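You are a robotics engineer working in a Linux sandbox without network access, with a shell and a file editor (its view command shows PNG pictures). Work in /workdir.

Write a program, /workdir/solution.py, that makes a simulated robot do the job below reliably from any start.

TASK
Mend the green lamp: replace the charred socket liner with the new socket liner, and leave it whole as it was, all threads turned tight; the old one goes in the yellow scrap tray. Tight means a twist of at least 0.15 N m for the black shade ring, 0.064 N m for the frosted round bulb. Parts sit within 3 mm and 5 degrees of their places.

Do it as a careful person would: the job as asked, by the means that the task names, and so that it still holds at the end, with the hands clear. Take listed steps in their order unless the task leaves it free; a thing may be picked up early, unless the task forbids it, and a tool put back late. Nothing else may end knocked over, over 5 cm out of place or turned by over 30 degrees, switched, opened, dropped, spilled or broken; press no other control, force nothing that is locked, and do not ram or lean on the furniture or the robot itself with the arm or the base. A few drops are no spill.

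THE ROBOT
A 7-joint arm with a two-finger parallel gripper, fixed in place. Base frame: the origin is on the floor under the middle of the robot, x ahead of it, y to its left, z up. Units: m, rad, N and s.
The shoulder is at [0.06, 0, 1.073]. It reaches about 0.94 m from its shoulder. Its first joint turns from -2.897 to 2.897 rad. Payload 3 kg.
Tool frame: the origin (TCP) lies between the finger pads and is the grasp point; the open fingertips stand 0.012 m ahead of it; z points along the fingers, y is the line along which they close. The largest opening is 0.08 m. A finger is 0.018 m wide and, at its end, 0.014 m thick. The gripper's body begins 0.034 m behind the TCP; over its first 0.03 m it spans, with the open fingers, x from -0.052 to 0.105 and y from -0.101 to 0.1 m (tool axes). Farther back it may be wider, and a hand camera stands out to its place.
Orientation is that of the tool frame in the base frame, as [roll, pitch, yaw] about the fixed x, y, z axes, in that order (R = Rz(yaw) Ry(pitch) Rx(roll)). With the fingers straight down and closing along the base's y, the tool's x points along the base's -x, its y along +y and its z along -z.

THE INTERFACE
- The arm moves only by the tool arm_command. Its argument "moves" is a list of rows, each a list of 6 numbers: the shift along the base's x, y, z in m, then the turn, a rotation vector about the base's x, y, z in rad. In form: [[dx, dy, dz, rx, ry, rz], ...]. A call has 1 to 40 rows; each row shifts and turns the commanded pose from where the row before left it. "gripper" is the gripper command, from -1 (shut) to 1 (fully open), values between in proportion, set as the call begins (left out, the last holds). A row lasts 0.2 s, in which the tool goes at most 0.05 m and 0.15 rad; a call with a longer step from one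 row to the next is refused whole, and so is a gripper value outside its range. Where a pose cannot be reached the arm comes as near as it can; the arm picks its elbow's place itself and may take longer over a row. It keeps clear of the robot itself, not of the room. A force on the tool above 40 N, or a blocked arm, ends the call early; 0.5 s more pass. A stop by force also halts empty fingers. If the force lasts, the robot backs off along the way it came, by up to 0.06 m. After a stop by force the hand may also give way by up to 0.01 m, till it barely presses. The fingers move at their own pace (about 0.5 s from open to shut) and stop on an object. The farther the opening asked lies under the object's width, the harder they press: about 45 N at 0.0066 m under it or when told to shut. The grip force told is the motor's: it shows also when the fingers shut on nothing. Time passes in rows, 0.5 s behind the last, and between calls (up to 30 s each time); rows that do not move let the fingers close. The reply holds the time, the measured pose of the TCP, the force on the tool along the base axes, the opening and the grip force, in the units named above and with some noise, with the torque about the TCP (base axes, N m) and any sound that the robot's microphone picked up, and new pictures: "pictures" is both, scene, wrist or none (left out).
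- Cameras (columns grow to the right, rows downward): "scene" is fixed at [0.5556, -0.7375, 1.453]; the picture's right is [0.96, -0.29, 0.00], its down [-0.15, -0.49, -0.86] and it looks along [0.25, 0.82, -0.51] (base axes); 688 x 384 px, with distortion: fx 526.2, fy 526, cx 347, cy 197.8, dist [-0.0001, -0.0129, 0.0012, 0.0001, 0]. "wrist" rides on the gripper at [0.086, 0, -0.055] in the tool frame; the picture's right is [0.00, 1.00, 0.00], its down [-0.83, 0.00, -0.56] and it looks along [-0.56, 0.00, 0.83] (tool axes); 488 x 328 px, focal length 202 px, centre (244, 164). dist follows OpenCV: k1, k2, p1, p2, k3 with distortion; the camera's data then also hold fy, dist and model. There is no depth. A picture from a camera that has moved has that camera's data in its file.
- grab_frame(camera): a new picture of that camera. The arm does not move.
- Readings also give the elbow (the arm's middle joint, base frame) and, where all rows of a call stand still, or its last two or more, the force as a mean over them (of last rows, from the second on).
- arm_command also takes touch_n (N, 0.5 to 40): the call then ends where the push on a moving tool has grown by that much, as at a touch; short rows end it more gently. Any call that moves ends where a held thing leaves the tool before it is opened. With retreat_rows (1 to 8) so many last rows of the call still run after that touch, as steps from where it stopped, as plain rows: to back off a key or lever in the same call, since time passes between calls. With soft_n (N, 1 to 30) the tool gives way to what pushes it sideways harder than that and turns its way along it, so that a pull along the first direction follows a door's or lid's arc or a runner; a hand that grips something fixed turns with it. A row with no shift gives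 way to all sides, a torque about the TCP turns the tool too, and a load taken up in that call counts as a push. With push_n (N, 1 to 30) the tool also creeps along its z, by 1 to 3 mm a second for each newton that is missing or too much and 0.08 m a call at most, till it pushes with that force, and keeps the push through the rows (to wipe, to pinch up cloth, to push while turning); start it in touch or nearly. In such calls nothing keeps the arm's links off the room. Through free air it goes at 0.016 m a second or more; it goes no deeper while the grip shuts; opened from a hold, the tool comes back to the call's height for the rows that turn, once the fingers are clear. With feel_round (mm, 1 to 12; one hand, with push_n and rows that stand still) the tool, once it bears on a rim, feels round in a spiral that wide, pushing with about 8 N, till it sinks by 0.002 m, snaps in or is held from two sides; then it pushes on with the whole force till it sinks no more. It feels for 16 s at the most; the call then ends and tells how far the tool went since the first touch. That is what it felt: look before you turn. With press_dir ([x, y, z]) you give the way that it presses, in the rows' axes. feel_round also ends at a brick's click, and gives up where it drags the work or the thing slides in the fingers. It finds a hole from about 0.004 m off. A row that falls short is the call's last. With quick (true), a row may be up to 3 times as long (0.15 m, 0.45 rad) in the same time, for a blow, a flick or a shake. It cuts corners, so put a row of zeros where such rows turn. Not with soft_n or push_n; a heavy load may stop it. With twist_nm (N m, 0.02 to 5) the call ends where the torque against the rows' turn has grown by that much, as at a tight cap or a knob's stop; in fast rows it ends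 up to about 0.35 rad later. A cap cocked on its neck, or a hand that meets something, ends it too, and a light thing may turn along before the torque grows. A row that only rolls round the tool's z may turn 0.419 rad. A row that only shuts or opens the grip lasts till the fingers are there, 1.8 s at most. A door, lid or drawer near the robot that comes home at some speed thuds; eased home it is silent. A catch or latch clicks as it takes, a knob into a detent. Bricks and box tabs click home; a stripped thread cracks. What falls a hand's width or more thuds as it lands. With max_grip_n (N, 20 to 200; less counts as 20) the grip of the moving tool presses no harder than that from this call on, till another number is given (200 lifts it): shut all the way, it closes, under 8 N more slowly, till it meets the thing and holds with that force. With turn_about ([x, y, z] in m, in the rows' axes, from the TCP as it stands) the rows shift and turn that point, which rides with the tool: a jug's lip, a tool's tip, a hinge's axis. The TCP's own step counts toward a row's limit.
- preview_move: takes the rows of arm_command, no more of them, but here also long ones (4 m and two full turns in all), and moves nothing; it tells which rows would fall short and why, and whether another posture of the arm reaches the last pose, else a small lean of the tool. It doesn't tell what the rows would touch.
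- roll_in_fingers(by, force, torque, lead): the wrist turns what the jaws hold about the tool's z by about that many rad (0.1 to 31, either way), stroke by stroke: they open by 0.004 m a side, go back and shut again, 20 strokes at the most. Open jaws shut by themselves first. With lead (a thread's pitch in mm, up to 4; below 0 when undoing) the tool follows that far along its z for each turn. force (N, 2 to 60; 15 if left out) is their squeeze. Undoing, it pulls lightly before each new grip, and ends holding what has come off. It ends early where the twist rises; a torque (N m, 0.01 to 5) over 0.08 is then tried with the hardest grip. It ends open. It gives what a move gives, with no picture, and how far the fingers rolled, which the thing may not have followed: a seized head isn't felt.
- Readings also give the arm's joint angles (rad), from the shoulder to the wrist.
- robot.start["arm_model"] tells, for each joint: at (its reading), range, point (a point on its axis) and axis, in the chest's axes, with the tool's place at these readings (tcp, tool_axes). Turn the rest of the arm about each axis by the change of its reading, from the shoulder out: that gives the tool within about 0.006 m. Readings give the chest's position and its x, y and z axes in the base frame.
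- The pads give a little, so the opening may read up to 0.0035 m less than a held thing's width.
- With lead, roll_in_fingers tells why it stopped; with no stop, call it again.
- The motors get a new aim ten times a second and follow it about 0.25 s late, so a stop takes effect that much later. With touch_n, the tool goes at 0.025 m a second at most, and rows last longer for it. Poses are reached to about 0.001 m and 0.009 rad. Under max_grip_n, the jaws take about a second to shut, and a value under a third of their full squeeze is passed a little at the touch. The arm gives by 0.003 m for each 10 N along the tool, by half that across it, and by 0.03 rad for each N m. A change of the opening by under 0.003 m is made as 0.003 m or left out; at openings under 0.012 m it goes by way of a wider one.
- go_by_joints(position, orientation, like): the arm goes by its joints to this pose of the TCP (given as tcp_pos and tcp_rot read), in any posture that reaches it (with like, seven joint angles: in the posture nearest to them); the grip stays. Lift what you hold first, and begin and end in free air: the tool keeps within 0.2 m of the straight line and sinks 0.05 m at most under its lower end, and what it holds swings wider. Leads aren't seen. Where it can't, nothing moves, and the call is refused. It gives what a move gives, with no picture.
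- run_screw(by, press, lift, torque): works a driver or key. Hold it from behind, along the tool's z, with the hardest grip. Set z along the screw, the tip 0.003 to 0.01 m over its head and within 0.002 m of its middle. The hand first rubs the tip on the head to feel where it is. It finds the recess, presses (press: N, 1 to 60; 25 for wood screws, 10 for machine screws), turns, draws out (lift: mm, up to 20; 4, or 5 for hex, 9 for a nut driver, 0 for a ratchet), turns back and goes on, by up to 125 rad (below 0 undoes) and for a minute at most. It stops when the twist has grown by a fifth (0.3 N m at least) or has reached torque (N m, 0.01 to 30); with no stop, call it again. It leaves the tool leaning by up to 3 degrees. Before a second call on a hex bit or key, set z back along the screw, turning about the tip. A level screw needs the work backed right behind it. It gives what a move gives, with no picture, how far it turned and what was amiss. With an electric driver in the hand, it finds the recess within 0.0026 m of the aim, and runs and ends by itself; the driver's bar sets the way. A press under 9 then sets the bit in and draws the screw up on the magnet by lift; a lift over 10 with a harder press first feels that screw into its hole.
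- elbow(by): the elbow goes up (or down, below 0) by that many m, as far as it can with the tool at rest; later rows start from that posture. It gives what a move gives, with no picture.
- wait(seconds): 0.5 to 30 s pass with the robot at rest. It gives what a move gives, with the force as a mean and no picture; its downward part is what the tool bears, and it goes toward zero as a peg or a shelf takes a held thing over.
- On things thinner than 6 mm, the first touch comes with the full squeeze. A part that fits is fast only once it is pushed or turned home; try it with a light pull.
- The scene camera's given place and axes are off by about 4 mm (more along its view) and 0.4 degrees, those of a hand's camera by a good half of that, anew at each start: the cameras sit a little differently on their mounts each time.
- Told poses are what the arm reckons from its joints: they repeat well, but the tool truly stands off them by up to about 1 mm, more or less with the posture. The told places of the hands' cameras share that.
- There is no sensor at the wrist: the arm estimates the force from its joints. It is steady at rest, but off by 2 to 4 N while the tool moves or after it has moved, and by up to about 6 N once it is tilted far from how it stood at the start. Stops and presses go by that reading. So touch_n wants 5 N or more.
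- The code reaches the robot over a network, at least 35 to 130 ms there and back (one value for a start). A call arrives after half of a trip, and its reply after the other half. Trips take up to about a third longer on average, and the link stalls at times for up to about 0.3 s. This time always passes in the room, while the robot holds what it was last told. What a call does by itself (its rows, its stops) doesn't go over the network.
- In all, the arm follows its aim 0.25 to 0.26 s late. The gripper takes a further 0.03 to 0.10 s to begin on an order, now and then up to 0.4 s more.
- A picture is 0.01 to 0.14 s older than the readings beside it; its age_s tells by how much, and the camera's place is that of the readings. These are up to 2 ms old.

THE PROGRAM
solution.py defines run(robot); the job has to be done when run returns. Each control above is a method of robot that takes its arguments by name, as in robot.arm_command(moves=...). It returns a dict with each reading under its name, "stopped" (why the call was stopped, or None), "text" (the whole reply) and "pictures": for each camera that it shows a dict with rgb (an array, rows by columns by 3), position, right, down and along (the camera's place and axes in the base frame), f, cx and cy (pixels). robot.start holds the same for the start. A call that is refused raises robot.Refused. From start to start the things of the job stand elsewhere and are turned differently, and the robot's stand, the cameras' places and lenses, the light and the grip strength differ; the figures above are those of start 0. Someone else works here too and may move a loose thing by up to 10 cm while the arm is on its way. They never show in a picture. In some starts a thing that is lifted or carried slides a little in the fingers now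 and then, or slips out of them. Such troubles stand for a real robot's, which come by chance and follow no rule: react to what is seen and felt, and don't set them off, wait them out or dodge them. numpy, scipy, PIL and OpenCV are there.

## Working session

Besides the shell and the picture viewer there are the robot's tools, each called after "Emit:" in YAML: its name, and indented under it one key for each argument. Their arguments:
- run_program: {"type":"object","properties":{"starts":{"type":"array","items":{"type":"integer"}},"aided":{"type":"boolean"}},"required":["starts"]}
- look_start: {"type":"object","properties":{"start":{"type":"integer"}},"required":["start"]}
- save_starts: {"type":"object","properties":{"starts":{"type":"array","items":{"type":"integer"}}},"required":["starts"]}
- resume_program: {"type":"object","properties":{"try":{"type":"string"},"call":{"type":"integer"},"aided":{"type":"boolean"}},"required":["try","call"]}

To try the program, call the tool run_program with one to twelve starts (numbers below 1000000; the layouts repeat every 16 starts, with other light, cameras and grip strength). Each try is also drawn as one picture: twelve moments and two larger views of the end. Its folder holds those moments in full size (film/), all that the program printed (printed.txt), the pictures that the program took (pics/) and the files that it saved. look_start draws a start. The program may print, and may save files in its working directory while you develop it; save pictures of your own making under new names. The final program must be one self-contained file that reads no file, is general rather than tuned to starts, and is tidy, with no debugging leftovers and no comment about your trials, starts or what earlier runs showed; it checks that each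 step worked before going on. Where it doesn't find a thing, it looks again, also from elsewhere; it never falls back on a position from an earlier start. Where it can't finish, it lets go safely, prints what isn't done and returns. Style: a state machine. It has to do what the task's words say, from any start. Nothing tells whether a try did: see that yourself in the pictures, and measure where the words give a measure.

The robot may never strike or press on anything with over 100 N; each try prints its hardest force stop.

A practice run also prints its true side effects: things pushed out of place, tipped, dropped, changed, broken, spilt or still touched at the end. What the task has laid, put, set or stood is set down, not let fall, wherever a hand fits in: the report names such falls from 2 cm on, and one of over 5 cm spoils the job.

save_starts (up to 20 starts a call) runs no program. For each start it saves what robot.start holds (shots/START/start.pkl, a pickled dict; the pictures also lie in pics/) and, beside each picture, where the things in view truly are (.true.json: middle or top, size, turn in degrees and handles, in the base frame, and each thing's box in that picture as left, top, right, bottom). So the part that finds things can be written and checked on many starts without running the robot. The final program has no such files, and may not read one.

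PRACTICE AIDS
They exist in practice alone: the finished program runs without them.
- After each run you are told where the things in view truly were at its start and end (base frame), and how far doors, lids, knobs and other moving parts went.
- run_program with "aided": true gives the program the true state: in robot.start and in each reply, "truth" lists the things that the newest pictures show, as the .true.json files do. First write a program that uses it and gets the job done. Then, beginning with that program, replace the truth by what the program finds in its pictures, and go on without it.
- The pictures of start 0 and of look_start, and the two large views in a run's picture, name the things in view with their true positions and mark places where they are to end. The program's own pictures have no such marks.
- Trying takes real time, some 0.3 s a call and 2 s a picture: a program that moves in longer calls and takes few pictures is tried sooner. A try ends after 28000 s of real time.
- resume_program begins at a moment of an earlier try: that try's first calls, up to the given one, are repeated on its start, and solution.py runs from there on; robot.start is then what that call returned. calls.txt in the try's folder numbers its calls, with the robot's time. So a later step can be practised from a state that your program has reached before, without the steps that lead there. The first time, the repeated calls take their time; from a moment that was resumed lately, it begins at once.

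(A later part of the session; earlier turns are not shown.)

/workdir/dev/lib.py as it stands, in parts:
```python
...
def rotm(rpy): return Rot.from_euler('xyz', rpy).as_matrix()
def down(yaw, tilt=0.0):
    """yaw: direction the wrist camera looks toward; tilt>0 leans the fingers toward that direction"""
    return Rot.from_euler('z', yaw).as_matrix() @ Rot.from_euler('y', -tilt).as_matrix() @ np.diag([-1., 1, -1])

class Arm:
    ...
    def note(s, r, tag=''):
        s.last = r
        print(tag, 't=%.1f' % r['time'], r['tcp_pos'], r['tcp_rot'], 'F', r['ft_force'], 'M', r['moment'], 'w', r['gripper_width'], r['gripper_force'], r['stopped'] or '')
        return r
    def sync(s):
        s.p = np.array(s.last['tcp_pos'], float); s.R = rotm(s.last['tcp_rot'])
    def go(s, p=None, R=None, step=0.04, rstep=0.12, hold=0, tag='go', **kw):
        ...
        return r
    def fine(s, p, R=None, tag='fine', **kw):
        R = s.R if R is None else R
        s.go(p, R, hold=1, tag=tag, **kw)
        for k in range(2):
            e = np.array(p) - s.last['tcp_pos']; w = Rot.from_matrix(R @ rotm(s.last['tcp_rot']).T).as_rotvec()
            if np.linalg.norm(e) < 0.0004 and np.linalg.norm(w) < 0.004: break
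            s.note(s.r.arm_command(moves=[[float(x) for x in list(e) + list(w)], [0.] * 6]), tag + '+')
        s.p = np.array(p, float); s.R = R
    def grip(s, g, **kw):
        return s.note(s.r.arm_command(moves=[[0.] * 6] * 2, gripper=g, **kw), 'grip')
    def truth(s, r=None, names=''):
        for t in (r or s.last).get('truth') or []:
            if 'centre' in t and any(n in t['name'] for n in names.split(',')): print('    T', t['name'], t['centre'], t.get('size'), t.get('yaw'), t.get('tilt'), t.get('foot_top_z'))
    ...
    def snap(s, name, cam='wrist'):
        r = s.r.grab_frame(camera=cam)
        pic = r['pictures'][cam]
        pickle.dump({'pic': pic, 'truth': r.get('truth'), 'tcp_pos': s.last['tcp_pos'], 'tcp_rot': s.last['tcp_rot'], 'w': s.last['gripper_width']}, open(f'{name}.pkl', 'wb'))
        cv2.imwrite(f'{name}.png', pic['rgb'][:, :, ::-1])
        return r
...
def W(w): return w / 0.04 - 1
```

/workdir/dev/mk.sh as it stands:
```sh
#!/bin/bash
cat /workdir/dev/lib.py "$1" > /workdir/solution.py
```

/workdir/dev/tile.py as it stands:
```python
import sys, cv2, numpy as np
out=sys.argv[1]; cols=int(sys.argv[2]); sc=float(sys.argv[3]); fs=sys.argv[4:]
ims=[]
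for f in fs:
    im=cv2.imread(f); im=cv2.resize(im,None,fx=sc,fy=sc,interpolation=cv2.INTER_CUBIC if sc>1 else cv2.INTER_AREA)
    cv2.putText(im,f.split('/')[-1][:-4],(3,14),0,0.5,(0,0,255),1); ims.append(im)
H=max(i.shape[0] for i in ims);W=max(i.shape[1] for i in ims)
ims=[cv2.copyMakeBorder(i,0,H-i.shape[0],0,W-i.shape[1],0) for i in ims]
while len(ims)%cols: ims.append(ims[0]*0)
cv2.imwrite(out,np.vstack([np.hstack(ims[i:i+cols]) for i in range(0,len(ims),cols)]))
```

```bash
cd /workdir; cat > dev/vis.py <<'E'
import numpy as np, cv2, pickle, sys
U = np.array([1, -1, 0]) / 2 ** .5; V = np.array([1, 1, 0]) / 2 ** .5; Z = np.array([0, 0, 1.])
L = np.array([0.6362, 0.2968, 0])
def at(u, v, z): return L + u * U + v * V + z * Z
def load(f):
    d = pickle.load(open(f, 'rb')); return d['pic']
def proj(p, P):
    d = np.asarray(P) - p['position']; z = d @ p['along']
    return np.stack([p['cx'] + p['f'] * (d @ p['right']) / z, p['cy'] + p['f'] * (d @ p['down']) / z], -1)
def hit(p, u, v, z):
    r = p['along'] + p['right'] * (u - p['cx']) / p['f'] + p['down'] * (v - p['cy']) / p['f']
    return p['position'] + r * (z - p['position'][2]) / r[2]
def ortho(p, c, half, res, A=U, B=V, grid=0.01, gain=1.5):
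    g = np.arange(-half, half + 1e-9, res)
    P = np.asarray(c) + g[None, :, None] * A - g[:, None, None] * B
    uv = proj(p, P).astype(np.float32) - 0.5
    im = cv2.remap(np.ascontiguousarray(p['rgb'][:, :, ::-1]), uv[..., 0], uv[..., 1], cv2.INTER_CUBIC)
    im = cv2.convertScaleAbs(im, alpha=gain)
    if grid:
        n = int(half / grid)
        for i in range(-n, n + 1):
            for j in range(-n, n + 1):
                cv2.circle(im, (int(round((half + i * grid) / res)), int(round((half + j * grid) / res))), 2 if i or j else 4, (0, 0, 255), -1 if i or j else 1)
    return im
E
python3 - <<'E'
import sys; sys.path.insert(0,'/workdir/dev')
from vis import *
R='/workdir/runs/004_start0/'
a=[ortho(load(R+n+'.pkl'),at(.115,-.033,.769),.03,.00015) for n in ('top92','b93','top100')]
p=load(R+'bside.pkl'); q=load(R+'side.pkl')
b=[ortho(p,at(0,0,.85),.06,.0003,U,Z),ortho(q,at(0,0,.89),.06,.0003,U,Z),ortho(q,at(0,0,.80),.06,.0003,U,Z)]
cv2.imwrite('/workdir/dev/v.png',np.vstack([np.hstack(a),np.hstack(b)]))
E
```

```text
(no output)
```

View /workdir/dev/v.png

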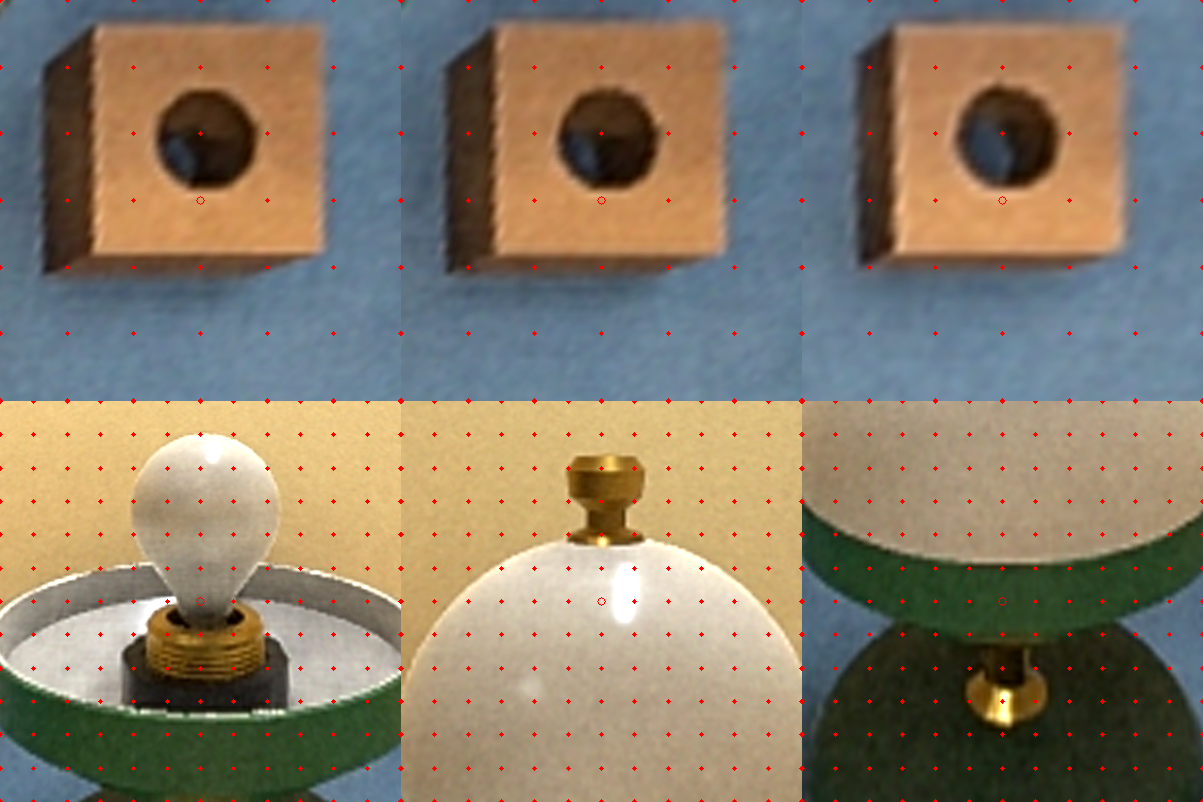

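```bash
cd /workdir; tail -3 runs/005_start0/calls.txt; cat > dev/e4.py <<'E'
def run(robot):
    a = Arm(robot)
    a.go(a.p + [0, 0, 0.05], step=0.02)
    a.go(at(0, 0, 0.94), down(Y), hold=2); a.truth(a.snap('held'), 'bulb')
    a.go(at(0.115, -0.025, 0.94))
    a.go(at(0.115, -0.025, 0.86), hold=2); a.truth(a.snap('held2'), 'bulb')
    a.fine(at(0.115, -0.025, 0.83)); a.truth(a.snap('held3'), 'bulb')
    r = a.go(at(0.115, -0.025, 0.795), step=0.004, touch_n=6); a.truth(a.snap('held4'), 'bulb')
    a.grip(1); a.truth(a.snap('held5'), 'bulb')
    a.go(at(0.115, -0.025, 0.92))
    a.go(at(0, -0.08, 0.92))
    a.go(at(0, -0.07, 0.85), down(Y, 0.3), hold=2); a.truth(a.snap('rside'), 'bulb,ring')
    a.go(at(0, -0.07, 0.90), down(Y))
    a.go(at(0, 0, 0.90), hold=2); a.snap('r90')
    a.go(at(0, 0.06, 0.90), hold=2); a.snap('rtop')
    a.go(at(0, 0, 0.87), hold=2, gripper=W(0.06)); a.snap('r87')
    a.fine(at(0, 0, 0.85))
    a.go(at(0, 0, 0.825), step=0.003, touch_n=6); a.snap('r83')
E
dev/mk.sh dev/e4.py
```

```text
51 146.5 s grab_frame
52 174.7 s roll_in_fingers
53 174.8 s grab_frame
```

Emit:
resume_program:
  try: "runs/005_start0"
  call: 53
  aided: true

```text
start 0: the program crashed; ended at 181 s after 8 calls; force stops 0; side effects: lp bulb is still touched; picture: runs/006_start0/film.png
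truly, at the start (base frame, m): new socket liner middle [0.552, 0.433, 0.768], turned 11.0 degrees; green enamel shade middle [0.636, 0.297, 0.831], turned -45.0 degrees; opal lamp dome middle [0.636, 0.297, 0.886], turned -45.0 degrees; yellow scrap tray top [0.784, 0.136, 0.755], turned 45.0 degrees; yellow scrap tray middle [0.784, 0.136, 0.762], turned -45.0 degrees
truly, at the end (base frame, m): new socket liner middle [0.552, 0.433, 0.768], turned 11.0 degrees; green enamel shade middle [0.636, 0.297, 0.831], turned -45.0 degrees; opal lamp dome middle [0.615, 0.516, 0.798], turned -45.0 degrees; brass socket shell middle [0.636, 0.297, 0.825], turned -45.0 degrees; black shade ring middle [0.636, 0.297, 0.827], turned -45.0 degrees; frosted round bulb middle [0.641, 0.285, 0.915], turned -177.0 degrees; charred socket liner middle [0.636, 0.297, 0.822], turned -45.0 degrees; yellow scrap tray top [0.784, 0.136, 0.755], turned 45.0 degrees; green lamp base middle [0.636, 0.297, 0.795], turned -45.0 degrees; lamp repair board middle [0.682, 0.357, 0.754], turned -45.0 degrees; brown lamp plug middle [0.781, 0.282, 0.758], turned 45.0 degrees; brown lamp cord middle [0.826, 0.265, 0.754]; yellow scrap tray middle [0.784, 0.136, 0.762], turned -45.0 degrees
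go t=175.9 [0.6366, 0.2969, 0.9393] [3.138, 0.0, 0.803] F [0.4, 2.3, -0.9] M [-0.37, -0.12, -0.23] w 0.0437 26.1 
go t=178.4 [0.6374, 0.2967, 0.9395] [3.136, 0.0, 1.642] F [1.6, 2.3, 2.0] M [-0.5, 0.09, -0.11] w 0.0437 26.3 
    T frosted round bulb [0.637, 0.297, 0.923] [0.045, 0.045, 0.076] -176.0 0 [0.886, 0.961]
go t=179.4 [0.6396, 0.2927, 0.9394] [3.138, 0.001, 1.646] F [0.5, 3.1, 2.9] M [-0.5, 0.1, -0.04] w 0.0437 26.2 
  OFF [0.69983961 0.19780505 0.94      ]
go t=180.2 [0.6401, 0.2906, 0.9376] [3.138, 0.001, 1.646] F [0.6, 3.0, 1.0] M [-0.47, 0.12, 0.0] w 0.0437 26.1 
  OFF [0.69983961 0.19780505 0.86      ]
    T frosted round bulb [0.64, 0.291, 0.921] [0.045, 0.045, 0.076] -176.0 0 [0.884, 0.959]
fine t=181.2 [0.6412, 0.2852, 0.9308] [3.135, 0.007, 1.632] F [0.4, 1.5, 1.5] M [-0.45, 0.02, -0.12] w 0.0437 25.6 
  OFF [0.69983961 0.19780505 0.83      ]
Traceback (most recent call last):
  File "solution.py", line 72, in run
    a.fine(at(0.115, -0.025, 0.83)); a.truth(a.snap('held3'), 'bulb')
    ~~~~~~^^^^^^^^^^^^^^^^^^^^^^^^^
  File "solution.py", line 38, in fine
    s.note(s.r.arm_command(moves=[[float(x) for x in list(e) + list(w)], [0.] * 6]), tag + '+')
           ~~~~~~~~~~~~~~~^^^^^^^^^^^^^^^^^^^^^^^^^^^^^^^^^^^^^^^^^^^^^^^^^^^^^^^^^
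Refused: row 1 steps farther than a row can; nothing moved
```

```bash
cd /workdir; python3 - <<'E'
s=open('dev/lib.py').read()
s=s.replace("""    def fine(s, p""","""    def yaw(s):
        q = s.last['joint angles']; R = rotm(s.last['tcp_rot'])
        y = np.arctan2(-R[1, 0], -R[0, 0]); g = q[0] + q[2] - q[6]
        return y + 2 * np.pi * np.round((g - y) / (2 * np.pi))
    def turn_to(s, yaw, dz=0, **kw):
        d = yaw - s.yaw(); n = max(1, int(np.ceil(abs(d) / 0.3)))
        r = s.note(s.r.arm_command(moves=[[0, 0, dz / n, 0, 0, float(d / n)]] * n + [[0.] * 6], **kw), 'turn'); s.sync(); return r
    def fine(s, p""")
open('dev/lib.py','w').write(s)
s=open('dev/e4.py').read()
s=s.replace("    a.go(at(0, 0, 0.94), down(Y)","    a.turn_to(Y); a.go(at(0, 0, 0.94), down(Y)")
open('dev/e4.py','w').write(s)
E
dev/mk.sh dev/e4.py
```

```text
(no output)
```

Emit:
resume_program:
  try: "runs/005_start0"
  call: 53
  aided: true

```text
start 0: the program ran to its end; ended at 204 s after 30 calls; force stops 0; side effects: lp shade is still touched; picture: runs/007_start0/film.png
truly, at the start (base frame, m): new socket liner middle [0.552, 0.433, 0.768], turned 11.0 degrees; green enamel shade middle [0.636, 0.297, 0.831], turned -45.0 degrees; opal lamp dome middle [0.636, 0.297, 0.886], turned -45.0 degrees; yellow scrap tray top [0.784, 0.136, 0.755], turned 45.0 degrees; yellow scrap tray middle [0.784, 0.136, 0.762], turned -45.0 degrees
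truly, at the end (base frame, m): new socket liner middle [0.552, 0.433, 0.768], turned 11.0 degrees; green enamel shade middle [0.636, 0.297, 0.832], turned -48.0 degrees; opal lamp dome middle [0.615, 0.516, 0.798], turned -45.0 degrees; brass socket shell middle [0.636, 0.297, 0.826], turned -48.0 degrees; black shade ring middle [0.636, 0.297, 0.828], turned -48.0 degrees; frosted round bulb middle [0.7, 0.199, 0.789], turned -45.0 degrees; charred socket liner middle [0.636, 0.297, 0.822], turned -48.0 degrees; yellow scrap tray top [0.784, 0.136, 0.755], turned 45.0 degrees; green lamp base middle [0.636, 0.297, 0.795], turned -45.0 degrees; lamp repair board middle [0.682, 0.357, 0.754], turned -45.0 degrees; brown lamp plug middle [0.781, 0.282, 0.758], turned 45.0 degrees; brown lamp cord middle [0.826, 0.265, 0.754]; yellow scrap tray middle [0.784, 0.136, 0.762], turned -45.0 degrees
 0.045, 0.076] -46.0 1 [0.806, 0.882]
fine t=183.8 [0.6995, 0.1976, 0.83] [-3.137, -0.002, -2.361] F [1.3, 3.0, 1.2] M [-0.42, -0.03, -0.06] w 0.0437 26.0 
fine+ t=184.8 [0.6999, 0.1979, 0.8299] [3.14, 0.0, -2.353] F [1.5, 3.0, 1.4] M [-0.54, 0.0, -0.06] w 0.0437 26.1 
    T frosted round bulb [0.7, 0.198, 0.814] [0.045, 0.045, 0.076] -45.0 0 [0.776, 0.852]
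go t=186.8 [0.7001, 0.1981, 0.8106] [3.14, 0.002, -2.353] F [1.9, 1.4, 1.2] M [-0.18, 0.21, 0.0] w 0.0437 26.6 stopped in row 7: the force on the tool changed by as much as was asked; the commanded pose now lies on the row's line, as far along as the tool got
    T frosted round bulb [0.7, 0.198, 0.795] [0.045, 0.045, 0.076] -45.0 0 [0.757, 0.832]
grip t=188.0 [0.7036, 0.1921, 0.8131] [3.129, 0.005, -2.356] F [6.7, -6.6, 4.1] M [-0.06, 0.45, 0.02] w 0.0785 0.0 
    T frosted round bulb [0.7, 0.199, 0.789] [0.045, 0.045, 0.076] -45.0 0 [0.751, 0.826]
go t=189.3 [0.6993, 0.1978, 0.9192] [3.138, 0.0, -2.353] F [-0.5, 2.0, 1.4] M [-0.36, -0.09, -0.06] w 0.0798 0.1 
go t=190.8 [0.5791, 0.2398, 0.9199] [3.14, 0.002, -2.353] F [1.2, 1.0, 0.9] M [-0.26, -0.02, 0.03] w 0.0798 0.1 
go t=192.3 [0.5863, 0.2469, 0.8502] [-3.14, 0.298, -2.355] F [2.4, 2.2, 3.1] M [-0.45, 0.21, -0.02] w 0.0798 0.1 
    T black shade ring [0.636, 0.297, 0.828] [0.05, 0.05, 0.013] -48.0 0 [0.821, 0.834]
    T frosted round bulb [0.7, 0.199, 0.789] [0.045, 0.045, 0.076] -45.0 0 [0.751, 0.826]
go t=193.6 [0.5865, 0.2465, 0.9] [-3.14, -0.003, -2.356] F [0.9, 1.7, 1.1] M [-0.26, -0.05, 0.05] w 0.0798 0.0 
go t=194.9 [0.6361, 0.2964, 0.9003] [-3.142, -0.003, -2.356] F [3.3, 1.9, 2.3] M [-0.4, 0.31, -0.07] w 0.0798 0.1 
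go t=196.3 [0.6786, 0.3392, 0.9] [-3.14, -0.002, -2.356] F [0.3, 2.5, 1.6] M [-0.31, -0.15, -0.01] w 0.0798 0.1 
go t=198.3 [0.6358, 0.2963, 0.8705] [-3.14, -0.002, -2.356] F [2.2, 3.0, 2.3] M [-0.5, 0.07, -0.11] w 0.0587 0.1 
fine t=199.3 [0.636, 0.2964, 0.8505] [-3.14, -0.002, -2.356] F [1.2, 2.3, 2.3] M [-0.27, -0.08, -0.14] w 0.0587 0.0 
fine+ t=200.3 [0.6362, 0.2975, 0.8495] [-3.14, -0.002, -2.356] F [1.2, 1.1, 2.3] M [-0.2, -0.12, -0.1] w 0.0587 0.1 
fine+ t=201.2 [0.636, 0.2961, 0.8505] [3.14, 0.005, -2.356] F [1.6, 3.4, 1.8] M [-0.43, -0.05, -0.12] w 0.0587 0.2 
go t=203.5 [0.6363, 0.2965, 0.8341] [3.14, 0.005, -2.356] F [-0.1, 3.0, 3.0] M [-0.46, 0.0, -0.03] w 0.0587 0.0 stopped in row 9: the force on the tool changed by as much as was asked; the commanded pose now lies on the row's line, as far along as the tool got
```

```bash
cd /workdir; R=runs/007_start0; head -12 $R/printed.txt | cut -c1-150; python3 dev/tile.py dev/v.png 3 1 $R/{held,held3,held4,held5,rside,r90,rtop,r87,r83}.png; ls $R/film; tail -1 $R/calls.txt
```

```text
go t=175.9 [0.6364, 0.2969, 0.9396] [3.138, 0.0, 0.803] F [0.8, 2.3, -0.4] M [-0.35, -0.12, -0.23] w 0.0437 26.1 
turn t=179.1 [0.6368, 0.2971, 0.9391] [3.134, 0.002, -2.354] F [1.0, 2.4, 1.7] M [-0.41, 0.09, -0.09] w 0.0437 27.0 
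go t=180.2 [0.6362, 0.2966, 0.9402] [-3.136, -0.002, -2.354] F [0.6, 2.9, 2.2] M [-0.46, 0.09, -0.06] w 0.0437 26.6 
    T frosted round bulb [0.636, 0.297, 0.924] [0.045, 0.045, 0.076] -45.0 0 [0.886, 0.962]
go t=181.4 [0.6996, 0.1976, 0.9406] [-3.138, 0.0, -2.361] F [1.3, 0.5, 0.4] M [-0.18, 0.12, -0.1] w 0.0437 26.1 
go t=182.8 [0.7, 0.1977, 0.8605] [-3.137, -0.002, -2.361] F [2.8, 2.1, 0.4] M [-0.42, 0.2, -0.12] w 0.0437 25.9 
    T frosted round bulb [0.7, 0.198, 0.844] [0.045, 0.045, 0.076] -46.0 1 [0.806, 0.882]
fine t=183.8 [0.6995, 0.1976, 0.83] [-3.137, -0.002, -2.361] F [1.3, 3.0, 1.2] M [-0.42, -0.03, -0.06] w 0.0437 26.0 
fine+ t=184.8 [0.6999, 0.1979, 0.8299] [3.14, 0.0, -2.353] F [1.5, 3.0, 1.4] M [-0.54, 0.0, -0.06] w 0.0437 26.1 
    T frosted round bulb [0.7, 0.198, 0.814] [0.045, 0.045, 0.076] -45.0 0 [0.776, 0.852]
go t=186.8 [0.7001, 0.1981, 0.8106] [3.14, 0.002, -2.353] F [1.9, 1.4, 1.2] M [-0.18, 0.21, 0.0] w 0.0437 26.6 stopped in row 7: the force on the tool
    T frosted round bulb [0.7, 0.198, 0.795] [0.045, 0.045, 0.076] -45.0 0 [0.757, 0.832]
00_175s.png
01_175s.png
02_185s.png
03_185s.png
04_185s.png
05_185s.png
06_195s.png
07_195s.png
08_195s.png
09_195s.png
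10_204s.png
11_204s.png
83 203.6 s grab_frame
```

View /workdir/dev/v.png

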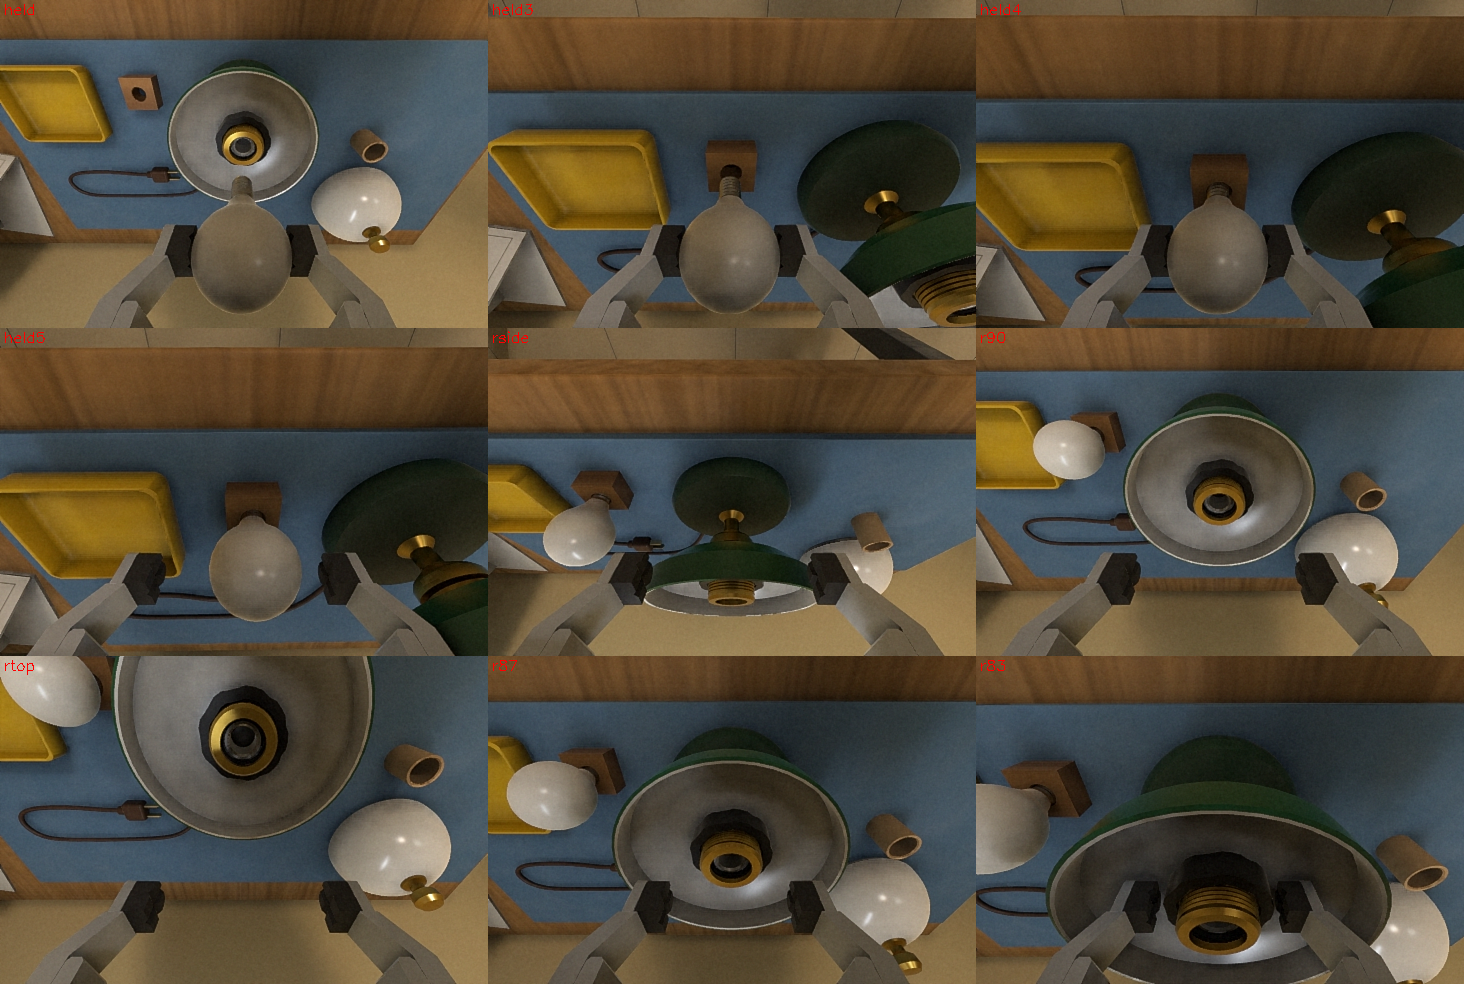

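View /workdir/runs/007_start0/film.png

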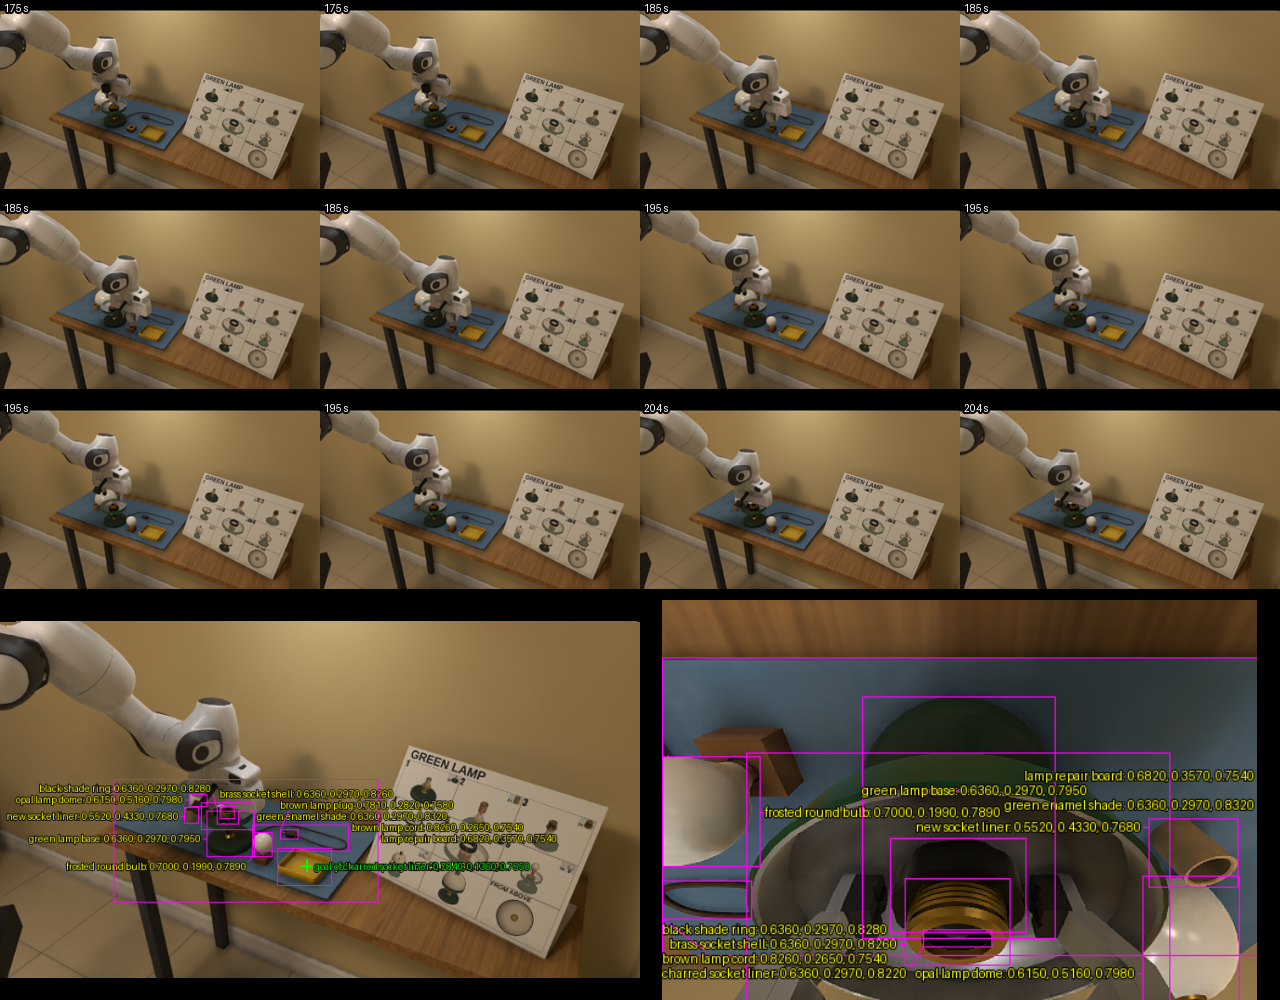

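```bash
cd /workdir; cat > dev/e5.py <<'E'
def run(robot):
    a = Arm(robot)
    a.go(a.p + [0, 0, 0.05], step=0.02)
    Y2 = Y + np.pi / 2
    a.turn_to(Y2); a.go(at(0.115, -0.025, 0.94), down(Y2))
    a.go(at(0.115, -0.025, 0.83), hold=2); a.truth(a.snap('held3'), 'bulb')
    r = a.go(at(0.115, -0.025, 0.795), step=0.004, touch_n=6); a.truth(a.snap('held4'), 'bulb')
    a.grip(W(0.06)); a.truth(a.snap('held5'), 'bulb,shell')
    a.go(at(0.115, -0.025, 0.90))
    a.go(at(0, 0, 0.90), down(Y), hold=2); a.snap('r90')
    a.go(at(0, 0, 0.8365), hold=2); a.truth(a.snap('r83'), 'shell,ring,shade,charred')
    a.grip(-1, max_grip_n=200)
    for k in range(8):
        a.go(a.p + [0, 0, 0.002], hold=2)
    a.truth(a.snap('up1'), 'shell,ring,shade,charred,base')
    a.go(a.p + [0, 0, 0.05], step=0.01, hold=2)
    a.truth(a.snap('up2'), 'shell,ring,shade,charred,base');  a.truth(a.snap('up2s', 'scene'), 'shell,ring,shade,charred,base')
E
dev/mk.sh dev/e5.py
```

```text
(no output)
```

Emit:
resume_program:
  try: "runs/005_start0"
  call: 53
  aided: true

```text
start 0: the program ran to its end; ended at 204 s after 27 calls; force stops 0; side effects: lp ring is still touched; picture: runs/008_start0/film.png
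truly, at the start (base frame, m): new socket liner middle [0.552, 0.433, 0.768], turned 11.0 degrees; green enamel shade middle [0.636, 0.297, 0.831], turned -45.0 degrees; opal lamp dome middle [0.636, 0.297, 0.886], turned -45.0 degrees; yellow scrap tray top [0.784, 0.136, 0.755], turned 45.0 degrees; yellow scrap tray middle [0.784, 0.136, 0.762], turned -45.0 degrees
truly, at the end (base frame, m): new socket liner middle [0.552, 0.433, 0.768], turned 11.0 degrees; green enamel shade middle [0.636, 0.297, 0.897], turned -45.0 degrees; opal lamp dome middle [0.615, 0.516, 0.798], turned -45.0 degrees; brass socket shell middle [0.636, 0.297, 0.891], turned -45.0 degrees; black shade ring middle [0.636, 0.297, 0.893], turned -45.0 degrees; frosted round bulb middle [0.7, 0.198, 0.789], turned 44.0 degrees; charred socket liner middle [0.637, 0.297, 0.822], turned -45.0 degrees; yellow scrap tray top [0.784, 0.136, 0.755], turned 45.0 degrees; green lamp base middle [0.636, 0.297, 0.795], turned -45.0 degrees; lamp repair board middle [0.682, 0.357, 0.754], turned -45.0 degrees; brown lamp plug middle [0.781, 0.282, 0.758], turned 45.0 degrees; brown lamp cord middle [0.826, 0.265, 0.754]; yellow scrap tray middle [0.784, 0.136, 0.762], turned -45.0 degrees
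hade ring [0.636, 0.297, 0.827] [0.05, 0.05, 0.013] -45.0 0 [0.82, 0.833]
    T charred socket liner [0.636, 0.297, 0.822] [0.029, 0.029, 0.035] -45.0 0 [0.805, 0.84]
grip t=192.1 [0.6366, 0.2968, 0.836] [-3.136, -0.001, -2.358] F [1.6, 3.0, 1.4] M [-0.42, 0.05, -0.02] w 0.049 44.6 
go t=193.2 [0.6366, 0.2968, 0.836] [-3.136, -0.001, -2.358] F [2.2, 3.4, -4.0] M [-0.41, 0.01, -0.02] w 0.049 44.9 
go t=194.5 [0.6367, 0.2969, 0.8399] [-3.136, -0.001, -2.358] F [0.8, 2.8, 0.0] M [-0.42, 0.0, -0.08] w 0.049 45.2 
go t=195.6 [0.6367, 0.2969, 0.8413] [-3.136, -0.001, -2.358] F [2.3, 3.6, 0.5] M [-0.51, 0.11, -0.12] w 0.049 45.1 
go t=196.8 [0.6367, 0.2969, 0.8441] [-3.136, -0.001, -2.358] F [-0.4, 2.7, 1.1] M [-0.36, -0.14, -0.13] w 0.049 45.5 
go t=197.9 [0.6367, 0.297, 0.8457] [-3.136, -0.001, -2.358] F [0.6, 2.8, 2.2] M [-0.4, -0.08, -0.12] w 0.049 44.7 
go t=199.1 [0.6368, 0.2968, 0.848] [-3.136, -0.001, -2.358] F [-0.1, 2.8, 1.9] M [-0.37, -0.11, -0.14] w 0.049 45.1 
go t=200.2 [0.6368, 0.297, 0.8499] [-3.136, -0.001, -2.358] F [0.3, 1.7, 0.2] M [-0.25, -0.05, -0.17] w 0.049 45.2 
go t=201.4 [0.6366, 0.2969, 0.8513] [-3.136, -0.001, -2.358] F [2.1, 3.8, 0.6] M [-0.44, 0.14, -0.16] w 0.049 45.1 
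    T green enamel shade [0.637, 0.297, 0.846] [0.126, 0.126, 0.028] -45.0 0 [0.832, 0.86]
    T brass socket shell [0.637, 0.297, 0.84] [0.046, 0.046, 0.039] -45.0 0 [0.82, 0.859]
    T black shade ring [0.637, 0.297, 0.842] [0.05, 0.05, 0.013] -45.0 0 [0.835, 0.848]
    T green lamp base [0.636, 0.297, 0.795] [0.116, 0.116, 0.088] -45.0 0 [0.751, 0.839]
go t=203.6 [0.6362, 0.2973, 0.9022] [-3.136, -0.001, -2.358] F [1.1, 3.3, 0.1] M [-0.45, 0.04, -0.06] w 0.049 44.7 
    T green enamel shade [0.636, 0.297, 0.897] [0.126, 0.126, 0.028] -45.0 0 [0.883, 0.911]
    T brass socket shell [0.636, 0.297, 0.891] [0.046, 0.046, 0.039] -45.0 0 [0.871, 0.91]
    T black shade ring [0.636, 0.297, 0.893] [0.05, 0.05, 0.013] -45.0 0 [0.886, 0.899]
    T green lamp base [0.636, 0.297, 0.795] [0.116, 0.116, 0.088] -45.0 0 [0.751, 0.839]
    T green enamel shade [0.636, 0.297, 0.897] [0.126, 0.126, 0.028] -45.0 0 [0.883, 0.911]
    T brass socket shell [0.636, 0.297, 0.891] [0.046, 0.046, 0.039] -45.0 0 [0.871, 0.91]
    T black shade ring [0.636, 0.297, 0.893] [0.05, 0.05, 0.013] -45.0 0 [0.886, 0.899]
    T charred socket liner [0.637, 0.297, 0.822] [0.029, 0.029, 0.035] -45.0 0 [0.805, 0.84]
    T green lamp base [0.636, 0.297, 0.795] [0.116, 0.116, 0.088] -45.0 0 [0.751, 0.839]
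```

```bash
cd /workdir; R=$(ls -d runs/* | tail -1); echo $R; cut -c1-140 $R/printed.txt; python3 dev/tile.py dev/v.png 3 1 $R/{held3,held4,held5,up1,up2}.png; tail -1 $R/calls.txt
```

```text
runs/008_start0
go t=175.9 [0.6365, 0.2968, 0.9391] [3.138, 0.0, 0.803] F [0.4, 2.3, -0.9] M [-0.37, -0.12, -0.23] w 0.0437 26.1 
turn t=178.0 [0.6363, 0.2968, 0.9393] [3.138, 0.0, -0.78] F [1.9, 1.3, 0.7] M [-0.35, 0.16, -0.18] w 0.0437 26.3 
go t=179.1 [0.7003, 0.1976, 0.9396] [3.14, 0.004, -0.787] F [1.0, 2.0, 1.3] M [-0.38, 0.12, -0.08] w 0.0437 26.3 
go t=180.7 [0.7003, 0.1985, 0.8297] [3.139, 0.0, -0.787] F [0.4, 2.0, -2.5] M [-0.38, -0.16, -0.01] w 0.0437 26.5 
    T frosted round bulb [0.7, 0.199, 0.814] [0.045, 0.045, 0.076] 44.0 0 [0.776, 0.851]
go t=183.0 [0.7005, 0.1979, 0.8048] [3.138, 0.0, -0.787] F [2.4, 0.3, 2.6] M [-0.17, 0.17, -0.01] w 0.0437 26.5 stopped in row 8: the force 
    T frosted round bulb [0.7, 0.198, 0.789] [0.045, 0.045, 0.076] 44.0 0 [0.751, 0.827]
grip t=184.2 [0.7005, 0.1979, 0.8048] [3.138, 0.0, -0.787] F [2.6, 0.3, 1.7] M [-0.17, 0.15, 0.0] w 0.0597 0.0 
    T brass socket shell [0.636, 0.297, 0.825] [0.046, 0.046, 0.039] -45.0 0 [0.805, 0.844]
    T frosted round bulb [0.7, 0.198, 0.789] [0.045, 0.045, 0.076] 44.0 0 [0.751, 0.826]
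go t=185.6 [0.6998, 0.1981, 0.8995] [3.138, 0.0, -0.787] F [0.9, 2.2, 2.4] M [-0.25, 0.06, -0.24] w 0.0597 0.1 
go t=189.4 [0.6365, 0.2974, 0.8999] [-3.136, -0.001, -2.358] F [1.8, 1.1, 3.0] M [-0.27, 0.06, 0.01] w 0.0597 0.0 
go t=190.8 [0.6367, 0.2967, 0.8359] [-3.136, -0.001, -2.358] F [1.6, 2.5, 1.2] M [-0.36, 0.04, -0.04] w 0.0597 0.1 
    T green enamel shade [0.636, 0.297, 0.831] [0.126, 0.126, 0.028] -45.0 0 [0.817, 0.845]
    T brass socket shell [0.636, 0.297, 0.825] [0.046, 0.046, 0.039] -45.0 0 [0.805, 0.844]
    T black shade ring [0.636, 0.297, 0.827] [0.05, 0.05, 0.013] -45.0 0 [0.82, 0.833]
    T charred socket liner [0.636, 0.297, 0.822] [0.029, 0.029, 0.035] -45.0 0 [0.805, 0.84]
grip t=192.1 [0.6366, 0.2968, 0.836] [-3.136, -0.001, -2.358] F [1.6, 3.0, 1.4] M [-0.42, 0.05, -0.02] w 0.049 44.6 
go t=193.2 [0.6366, 0.2968, 0.836] [-3.136, -0.001, -2.358] F [2.2, 3.4, -4.0] M [-0.41, 0.01, -0.02] w 0.049 44.9 
go t=194.5 [0.6367, 0.2969, 0.8399] [-3.136, -0.001, -2.358] F [0.8, 2.8, 0.0] M [-0.42, 0.0, -0.08] w 0.049 45.2 
go t=195.6 [0.6367, 0.2969, 0.8413] [-3.136, -0.001, -2.358] F [2.3, 3.6, 0.5] M [-0.51, 0.11, -0.12] w 0.049 45.1 
go t=196.8 [0.6367, 0.2969, 0.8441] [-3.136, -0.001, -2.358] F [-0.4, 2.7, 1.1] M [-0.36, -0.14, -0.13] w 0.049 45.5 
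go t=197.9 [0.6367, 0.297, 0.8457] [-3.136, -0.001, -2.358] F [0.6, 2.8, 2.2] M [-0.4, -0.08, -0.12] w 0.049 44.7 
go t=199.1 [0.6368, 0.2968, 0.848] [-3.136, -0.001, -2.358] F [-0.1, 2.8, 1.9] M [-0.37, -0.11, -0.14] w 0.049 45.1 
go t=200.2 [0.6368, 0.297, 0.8499] [-3.136, -0.001, -2.358] F [0.3, 1.7, 0.2] M [-0.25, -0.05, -0.17] w 0.049 45.2 
go t=201.4 [0.6366, 0.2969, 0.8513] [-3.136, -0.001, -2.358] F [2.1, 3.8, 0.6] M [-0.44, 0.14, -0.16] w 0.049 45.1 
    T green enamel shade [0.637, 0.297, 0.846] [0.126, 0.126, 0.028] -45.0 0 [0.832, 0.86]
    T brass socket shell [0.637, 0.297, 0.84] [0.046, 0.046, 0.039] -45.0 0 [0.82, 0.859]
    T black shade ring [0.637, 0.297, 0.842] [0.05, 0.05, 0.013] -45.0 0 [0.835, 0.848]
    T green lamp base [0.636, 0.297, 0.795] [0.116, 0.116, 0.088] -45.0 0 [0.751, 0.839]
go t=203.6 [0.6362, 0.2973, 0.9022] [-3.136, -0.001, -2.358] F [1.1, 3.3, 0.1] M [-0.45, 0.04, -0.06] w 0.049 44.7 
    T green enamel shade [0.636, 0.297, 0.897] [0.126, 0.126, 0.028] -45.0 0 [0.883, 0.911]
    T brass socket shell [0.636, 0.297, 0.891] [0.046, 0.046, 0.039] -45.0 0 [0.871, 0.91]
    T black shade ring [0.636, 0.297, 0.893] [0.05, 0.05, 0.013] -45.0 0 [0.886, 0.899]
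    T green lamp base [0.636, 0.297, 0.795] [0.116, 0.116, 0.088] -45.0 0 [0.751, 0.839]
    T green enamel shade [0.636, 0.297, 0.897] [0.126, 0.126, 0.028] -45.0 0 [0.883, 0.911]
    T brass socket shell [0.636, 0.297, 0.891] [0.046, 0.046, 0.039] -45.0 0 [0.871, 0.91]
    T black shade ring [0.636, 0.297, 0.893] [0.05, 0.05, 0.013] -45.0 0 [0.886, 0.899]
    T charred socket liner [0.637, 0.297, 0.822] [0.029, 0.029, 0.035] -45.0 0 [0.805, 0.84]
    T green lamp base [0.636, 0.297, 0.795] [0.116, 0.116, 0.088] -45.0 0 [0.751, 0.839]
80 203.8 s grab_frame
```

View /workdir/dev/v.png

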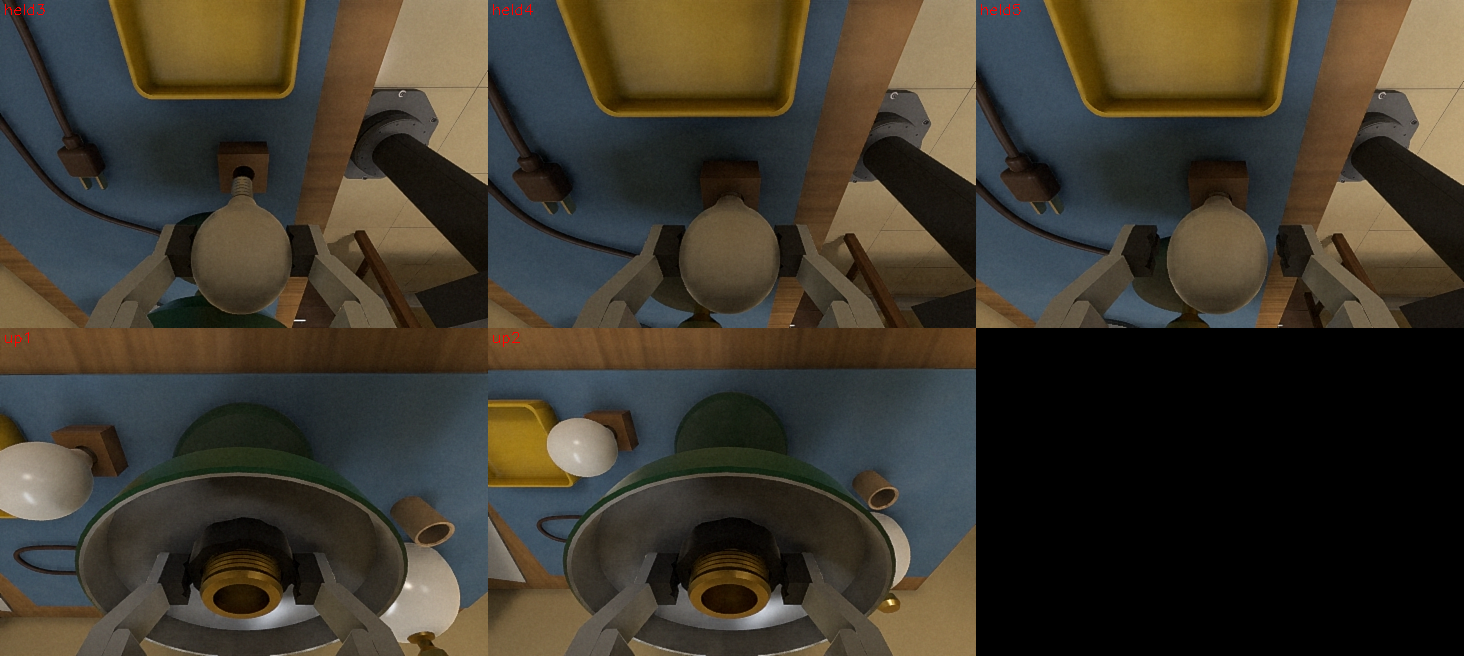

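```bash
cd /workdir; cat > dev/e6.py <<'E'
def run(robot):
    a = Arm(robot)
    N = 'shell,ring,shade,liner'
    a.go(at(-0.265, -0.02, 0.902), down(Y)); a.go(at(-0.265, -0.02, 0.795))
    a.go(at(-0.265, -0.02, 0.772), step=0.004, touch_n=6)
    a.grip(W(0.06)); a.truth(a.snap('parked'), N)
    a.go(at(-0.265, -0.02, 0.89), hold=2); a.truth(a.snap('parked2'), N)
    a.go(at(0, -0.07, 0.89))
    a.go(at(0, -0.07, 0.83), down(Y, 0.4), hold=2); a.snap('cside')
    a.go(at(0, -0.07, 0.88), down(Y))
    a.go(at(0, 0.06, 0.88), hold=2); a.snap('ctop')
    a.go(at(0, 0, 0.88), hold=2); a.snap('c88')
    a.go(at(0, 0, 0.829), hold=2); a.snap('c83')
    a.grip(-1, max_grip_n=20); a.truth(a.snap('cg'), 'liner')
    for k in range(3): a.go(a.p + [0, 0, 0.003], hold=2)
    a.go(at(0, 0, 0.89), step=0.01, hold=2); a.truth(a.snap('cheld'), 'liner')
    a.go(at(0.218, -0.01, 0.89)); a.go(at(0.218, -0.01, 0.79))
    a.go(at(0.218, -0.01, 0.77), step=0.004, touch_n=6)
    a.grip(W(0.05)); a.truth(a.snap('ctray'), 'liner')
    a.go(at(0.218, -0.01, 0.89))
    a.go(at(0, -0.07, 0.89))
    a.go(at(0, -0.07, 0.83), down(Y, 0.4), hold=2); a.snap('kside')
    a.go(at(0, -0.07, 0.88), down(Y))
    a.go(at(0, 0.06, 0.88), hold=2); a.snap('ktop')
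    a.go(at(0, 0, 0.88), hold=2); a.snap('k88')
E
dev/mk.sh dev/e6.py
```

```text
(no output)
```

Emit:
resume_program:
  try: "runs/008_start0"
  call: 80
  aided: true

```text
start 0: the program ran to its end; ended at 244 s after 38 calls; force stops 0; side effects: none; picture: runs/009_start0/film.png
truly, at the start (base frame, m): new socket liner middle [0.552, 0.433, 0.768], turned 11.0 degrees; green enamel shade middle [0.636, 0.297, 0.831], turned -45.0 degrees; opal lamp dome middle [0.636, 0.297, 0.886], turned -45.0 degrees; yellow scrap tray top [0.784, 0.136, 0.755], turned 45.0 degrees; yellow scrap tray middle [0.784, 0.136, 0.762], turned -45.0 degrees
truly, at the end (base frame, m): new socket liner middle [0.552, 0.433, 0.768], turned 11.0 degrees; green enamel shade middle [0.434, 0.469, 0.777], turned -45.0 degrees; opal lamp dome middle [0.615, 0.516, 0.798], turned -45.0 degrees; brass socket shell middle [0.434, 0.469, 0.77], turned -45.0 degrees; black shade ring middle [0.434, 0.469, 0.772], turned -45.0 degrees; frosted round bulb middle [0.7, 0.198, 0.789], turned 35.0 degrees; charred socket liner middle [0.783, 0.136, 0.772], turned -45.0 degrees; yellow scrap tray top [0.784, 0.136, 0.755], turned 45.0 degrees; green lamp base middle [0.636, 0.297, 0.795], turned -45.0 degrees; lamp repair board middle [0.682, 0.357, 0.754], turned -45.0 degrees; brown lamp plug middle [0.781, 0.282, 0.758], turned 45.0 degrees; brown lamp cord middle [0.826, 0.265, 0.754]; yellow scrap tray middle [0.784, 0.136, 0.762], turned -45.0 degrees
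 [-3.138, 0.003, -2.356] F [1.0, 2.5, 1.5] M [-0.34, 0.1, -0.08] w 0.0595 0.1 
grip t=222.7 [0.6361, 0.2968, 0.8284] [-3.138, 0.003, -2.356] F [0.8, 2.7, 1.4] M [-0.35, 0.09, -0.09] w 0.0285 17.4 
    T new socket liner [0.552, 0.433, 0.768] [0.029, 0.029, 0.035] 11.0 0 [0.751, 0.786]
    T charred socket liner [0.636, 0.297, 0.823] [0.029, 0.029, 0.035] -45.0 1 [0.805, 0.841]
go t=223.9 [0.6362, 0.2968, 0.8312] [-3.138, 0.003, -2.356] F [1.2, 2.4, 0.8] M [-0.38, 0.04, -0.08] w 0.0285 17.5 
go t=225.0 [0.6363, 0.2968, 0.8346] [-3.138, 0.003, -2.356] F [1.1, 2.1, -1.0] M [-0.41, 0.02, -0.09] w 0.0285 17.6 
go t=226.2 [0.6361, 0.2968, 0.8383] [-3.138, 0.003, -2.356] F [2.1, 2.2, -0.4] M [-0.51, 0.08, -0.19] w 0.0285 18.1 
go t=228.3 [0.6364, 0.2975, 0.8894] [-3.138, 0.003, -2.356] F [1.3, -0.3, 1.1] M [-0.26, 0.02, -0.15] w 0.0285 17.4 
    T new socket liner [0.552, 0.433, 0.768] [0.029, 0.029, 0.035] 11.0 0 [0.751, 0.786]
    T charred socket liner [0.636, 0.298, 0.884] [0.029, 0.029, 0.035] -45.0 1 [0.867, 0.902]
go t=230.2 [0.783, 0.1352, 0.8891] [-3.14, 0.003, -2.356] F [0.8, 2.4, 0.6] M [-0.39, -0.03, -0.15] w 0.0285 17.5 
go t=231.5 [0.783, 0.1364, 0.7897] [-3.138, 0.003, -2.356] F [1.7, 1.9, 1.4] M [-0.39, 0.07, -0.2] w 0.0285 17.3 
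go t=232.8 [0.7831, 0.1354, 0.7875] [3.138, 0.0, -2.356] F [1.8, 0.9, 2.4] M [-0.22, 0.13, -0.08] w 0.0285 17.7 stopped in row 4: the force on the tool changed by as much as was asked; the commanded pose now lies on the row's line, as far along as the tool got
grip t=233.9 [0.783, 0.1355, 0.7879] [3.142, 0.003, -2.356] F [2.4, 1.1, 2.6] M [-0.2, 0.27, -0.17] w 0.0495 0.0 
    T new socket liner [0.552, 0.433, 0.768] [0.029, 0.029, 0.035] 11.0 0 [0.751, 0.786]
    T charred socket liner [0.783, 0.136, 0.772] [0.029, 0.029, 0.035] -45.0 0 [0.755, 0.79]
go t=235.3 [0.7834, 0.1359, 0.8895] [-3.138, 0.004, -2.356] F [-0.5, 4.3, 0.1] M [-0.55, -0.17, -0.18] w 0.0495 0.1 
go t=237.1 [0.5858, 0.2474, 0.8897] [-3.135, 0.005, -2.358] F [1.4, 2.1, -0.5] M [-0.35, 0.08, 0.03] w 0.0495 0.1 
go t=238.8 [0.5866, 0.247, 0.8297] [-3.137, 0.403, -2.356] F [2.8, 2.1, 4.2] M [-0.68, 0.31, -0.19] w 0.0495 0.0 
go t=240.3 [0.5861, 0.2477, 0.8796] [-3.138, 0.0, -2.356] F [0.4, 2.4, 1.5] M [-0.45, -0.1, -0.02] w 0.0495 0.0 
go t=242.0 [0.6782, 0.3396, 0.8791] [-3.138, 0.0, -2.356] F [0.9, 2.0, 3.0] M [-0.4, 0.13, 0.07] w 0.0495 0.0 
go t=243.4 [0.636, 0.2975, 0.8797] [-3.136, 0.002, -2.356] F [1.9, 1.3, 0.4] M [-0.28, 0.09, -0.07] w 0.0495 0.0
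```

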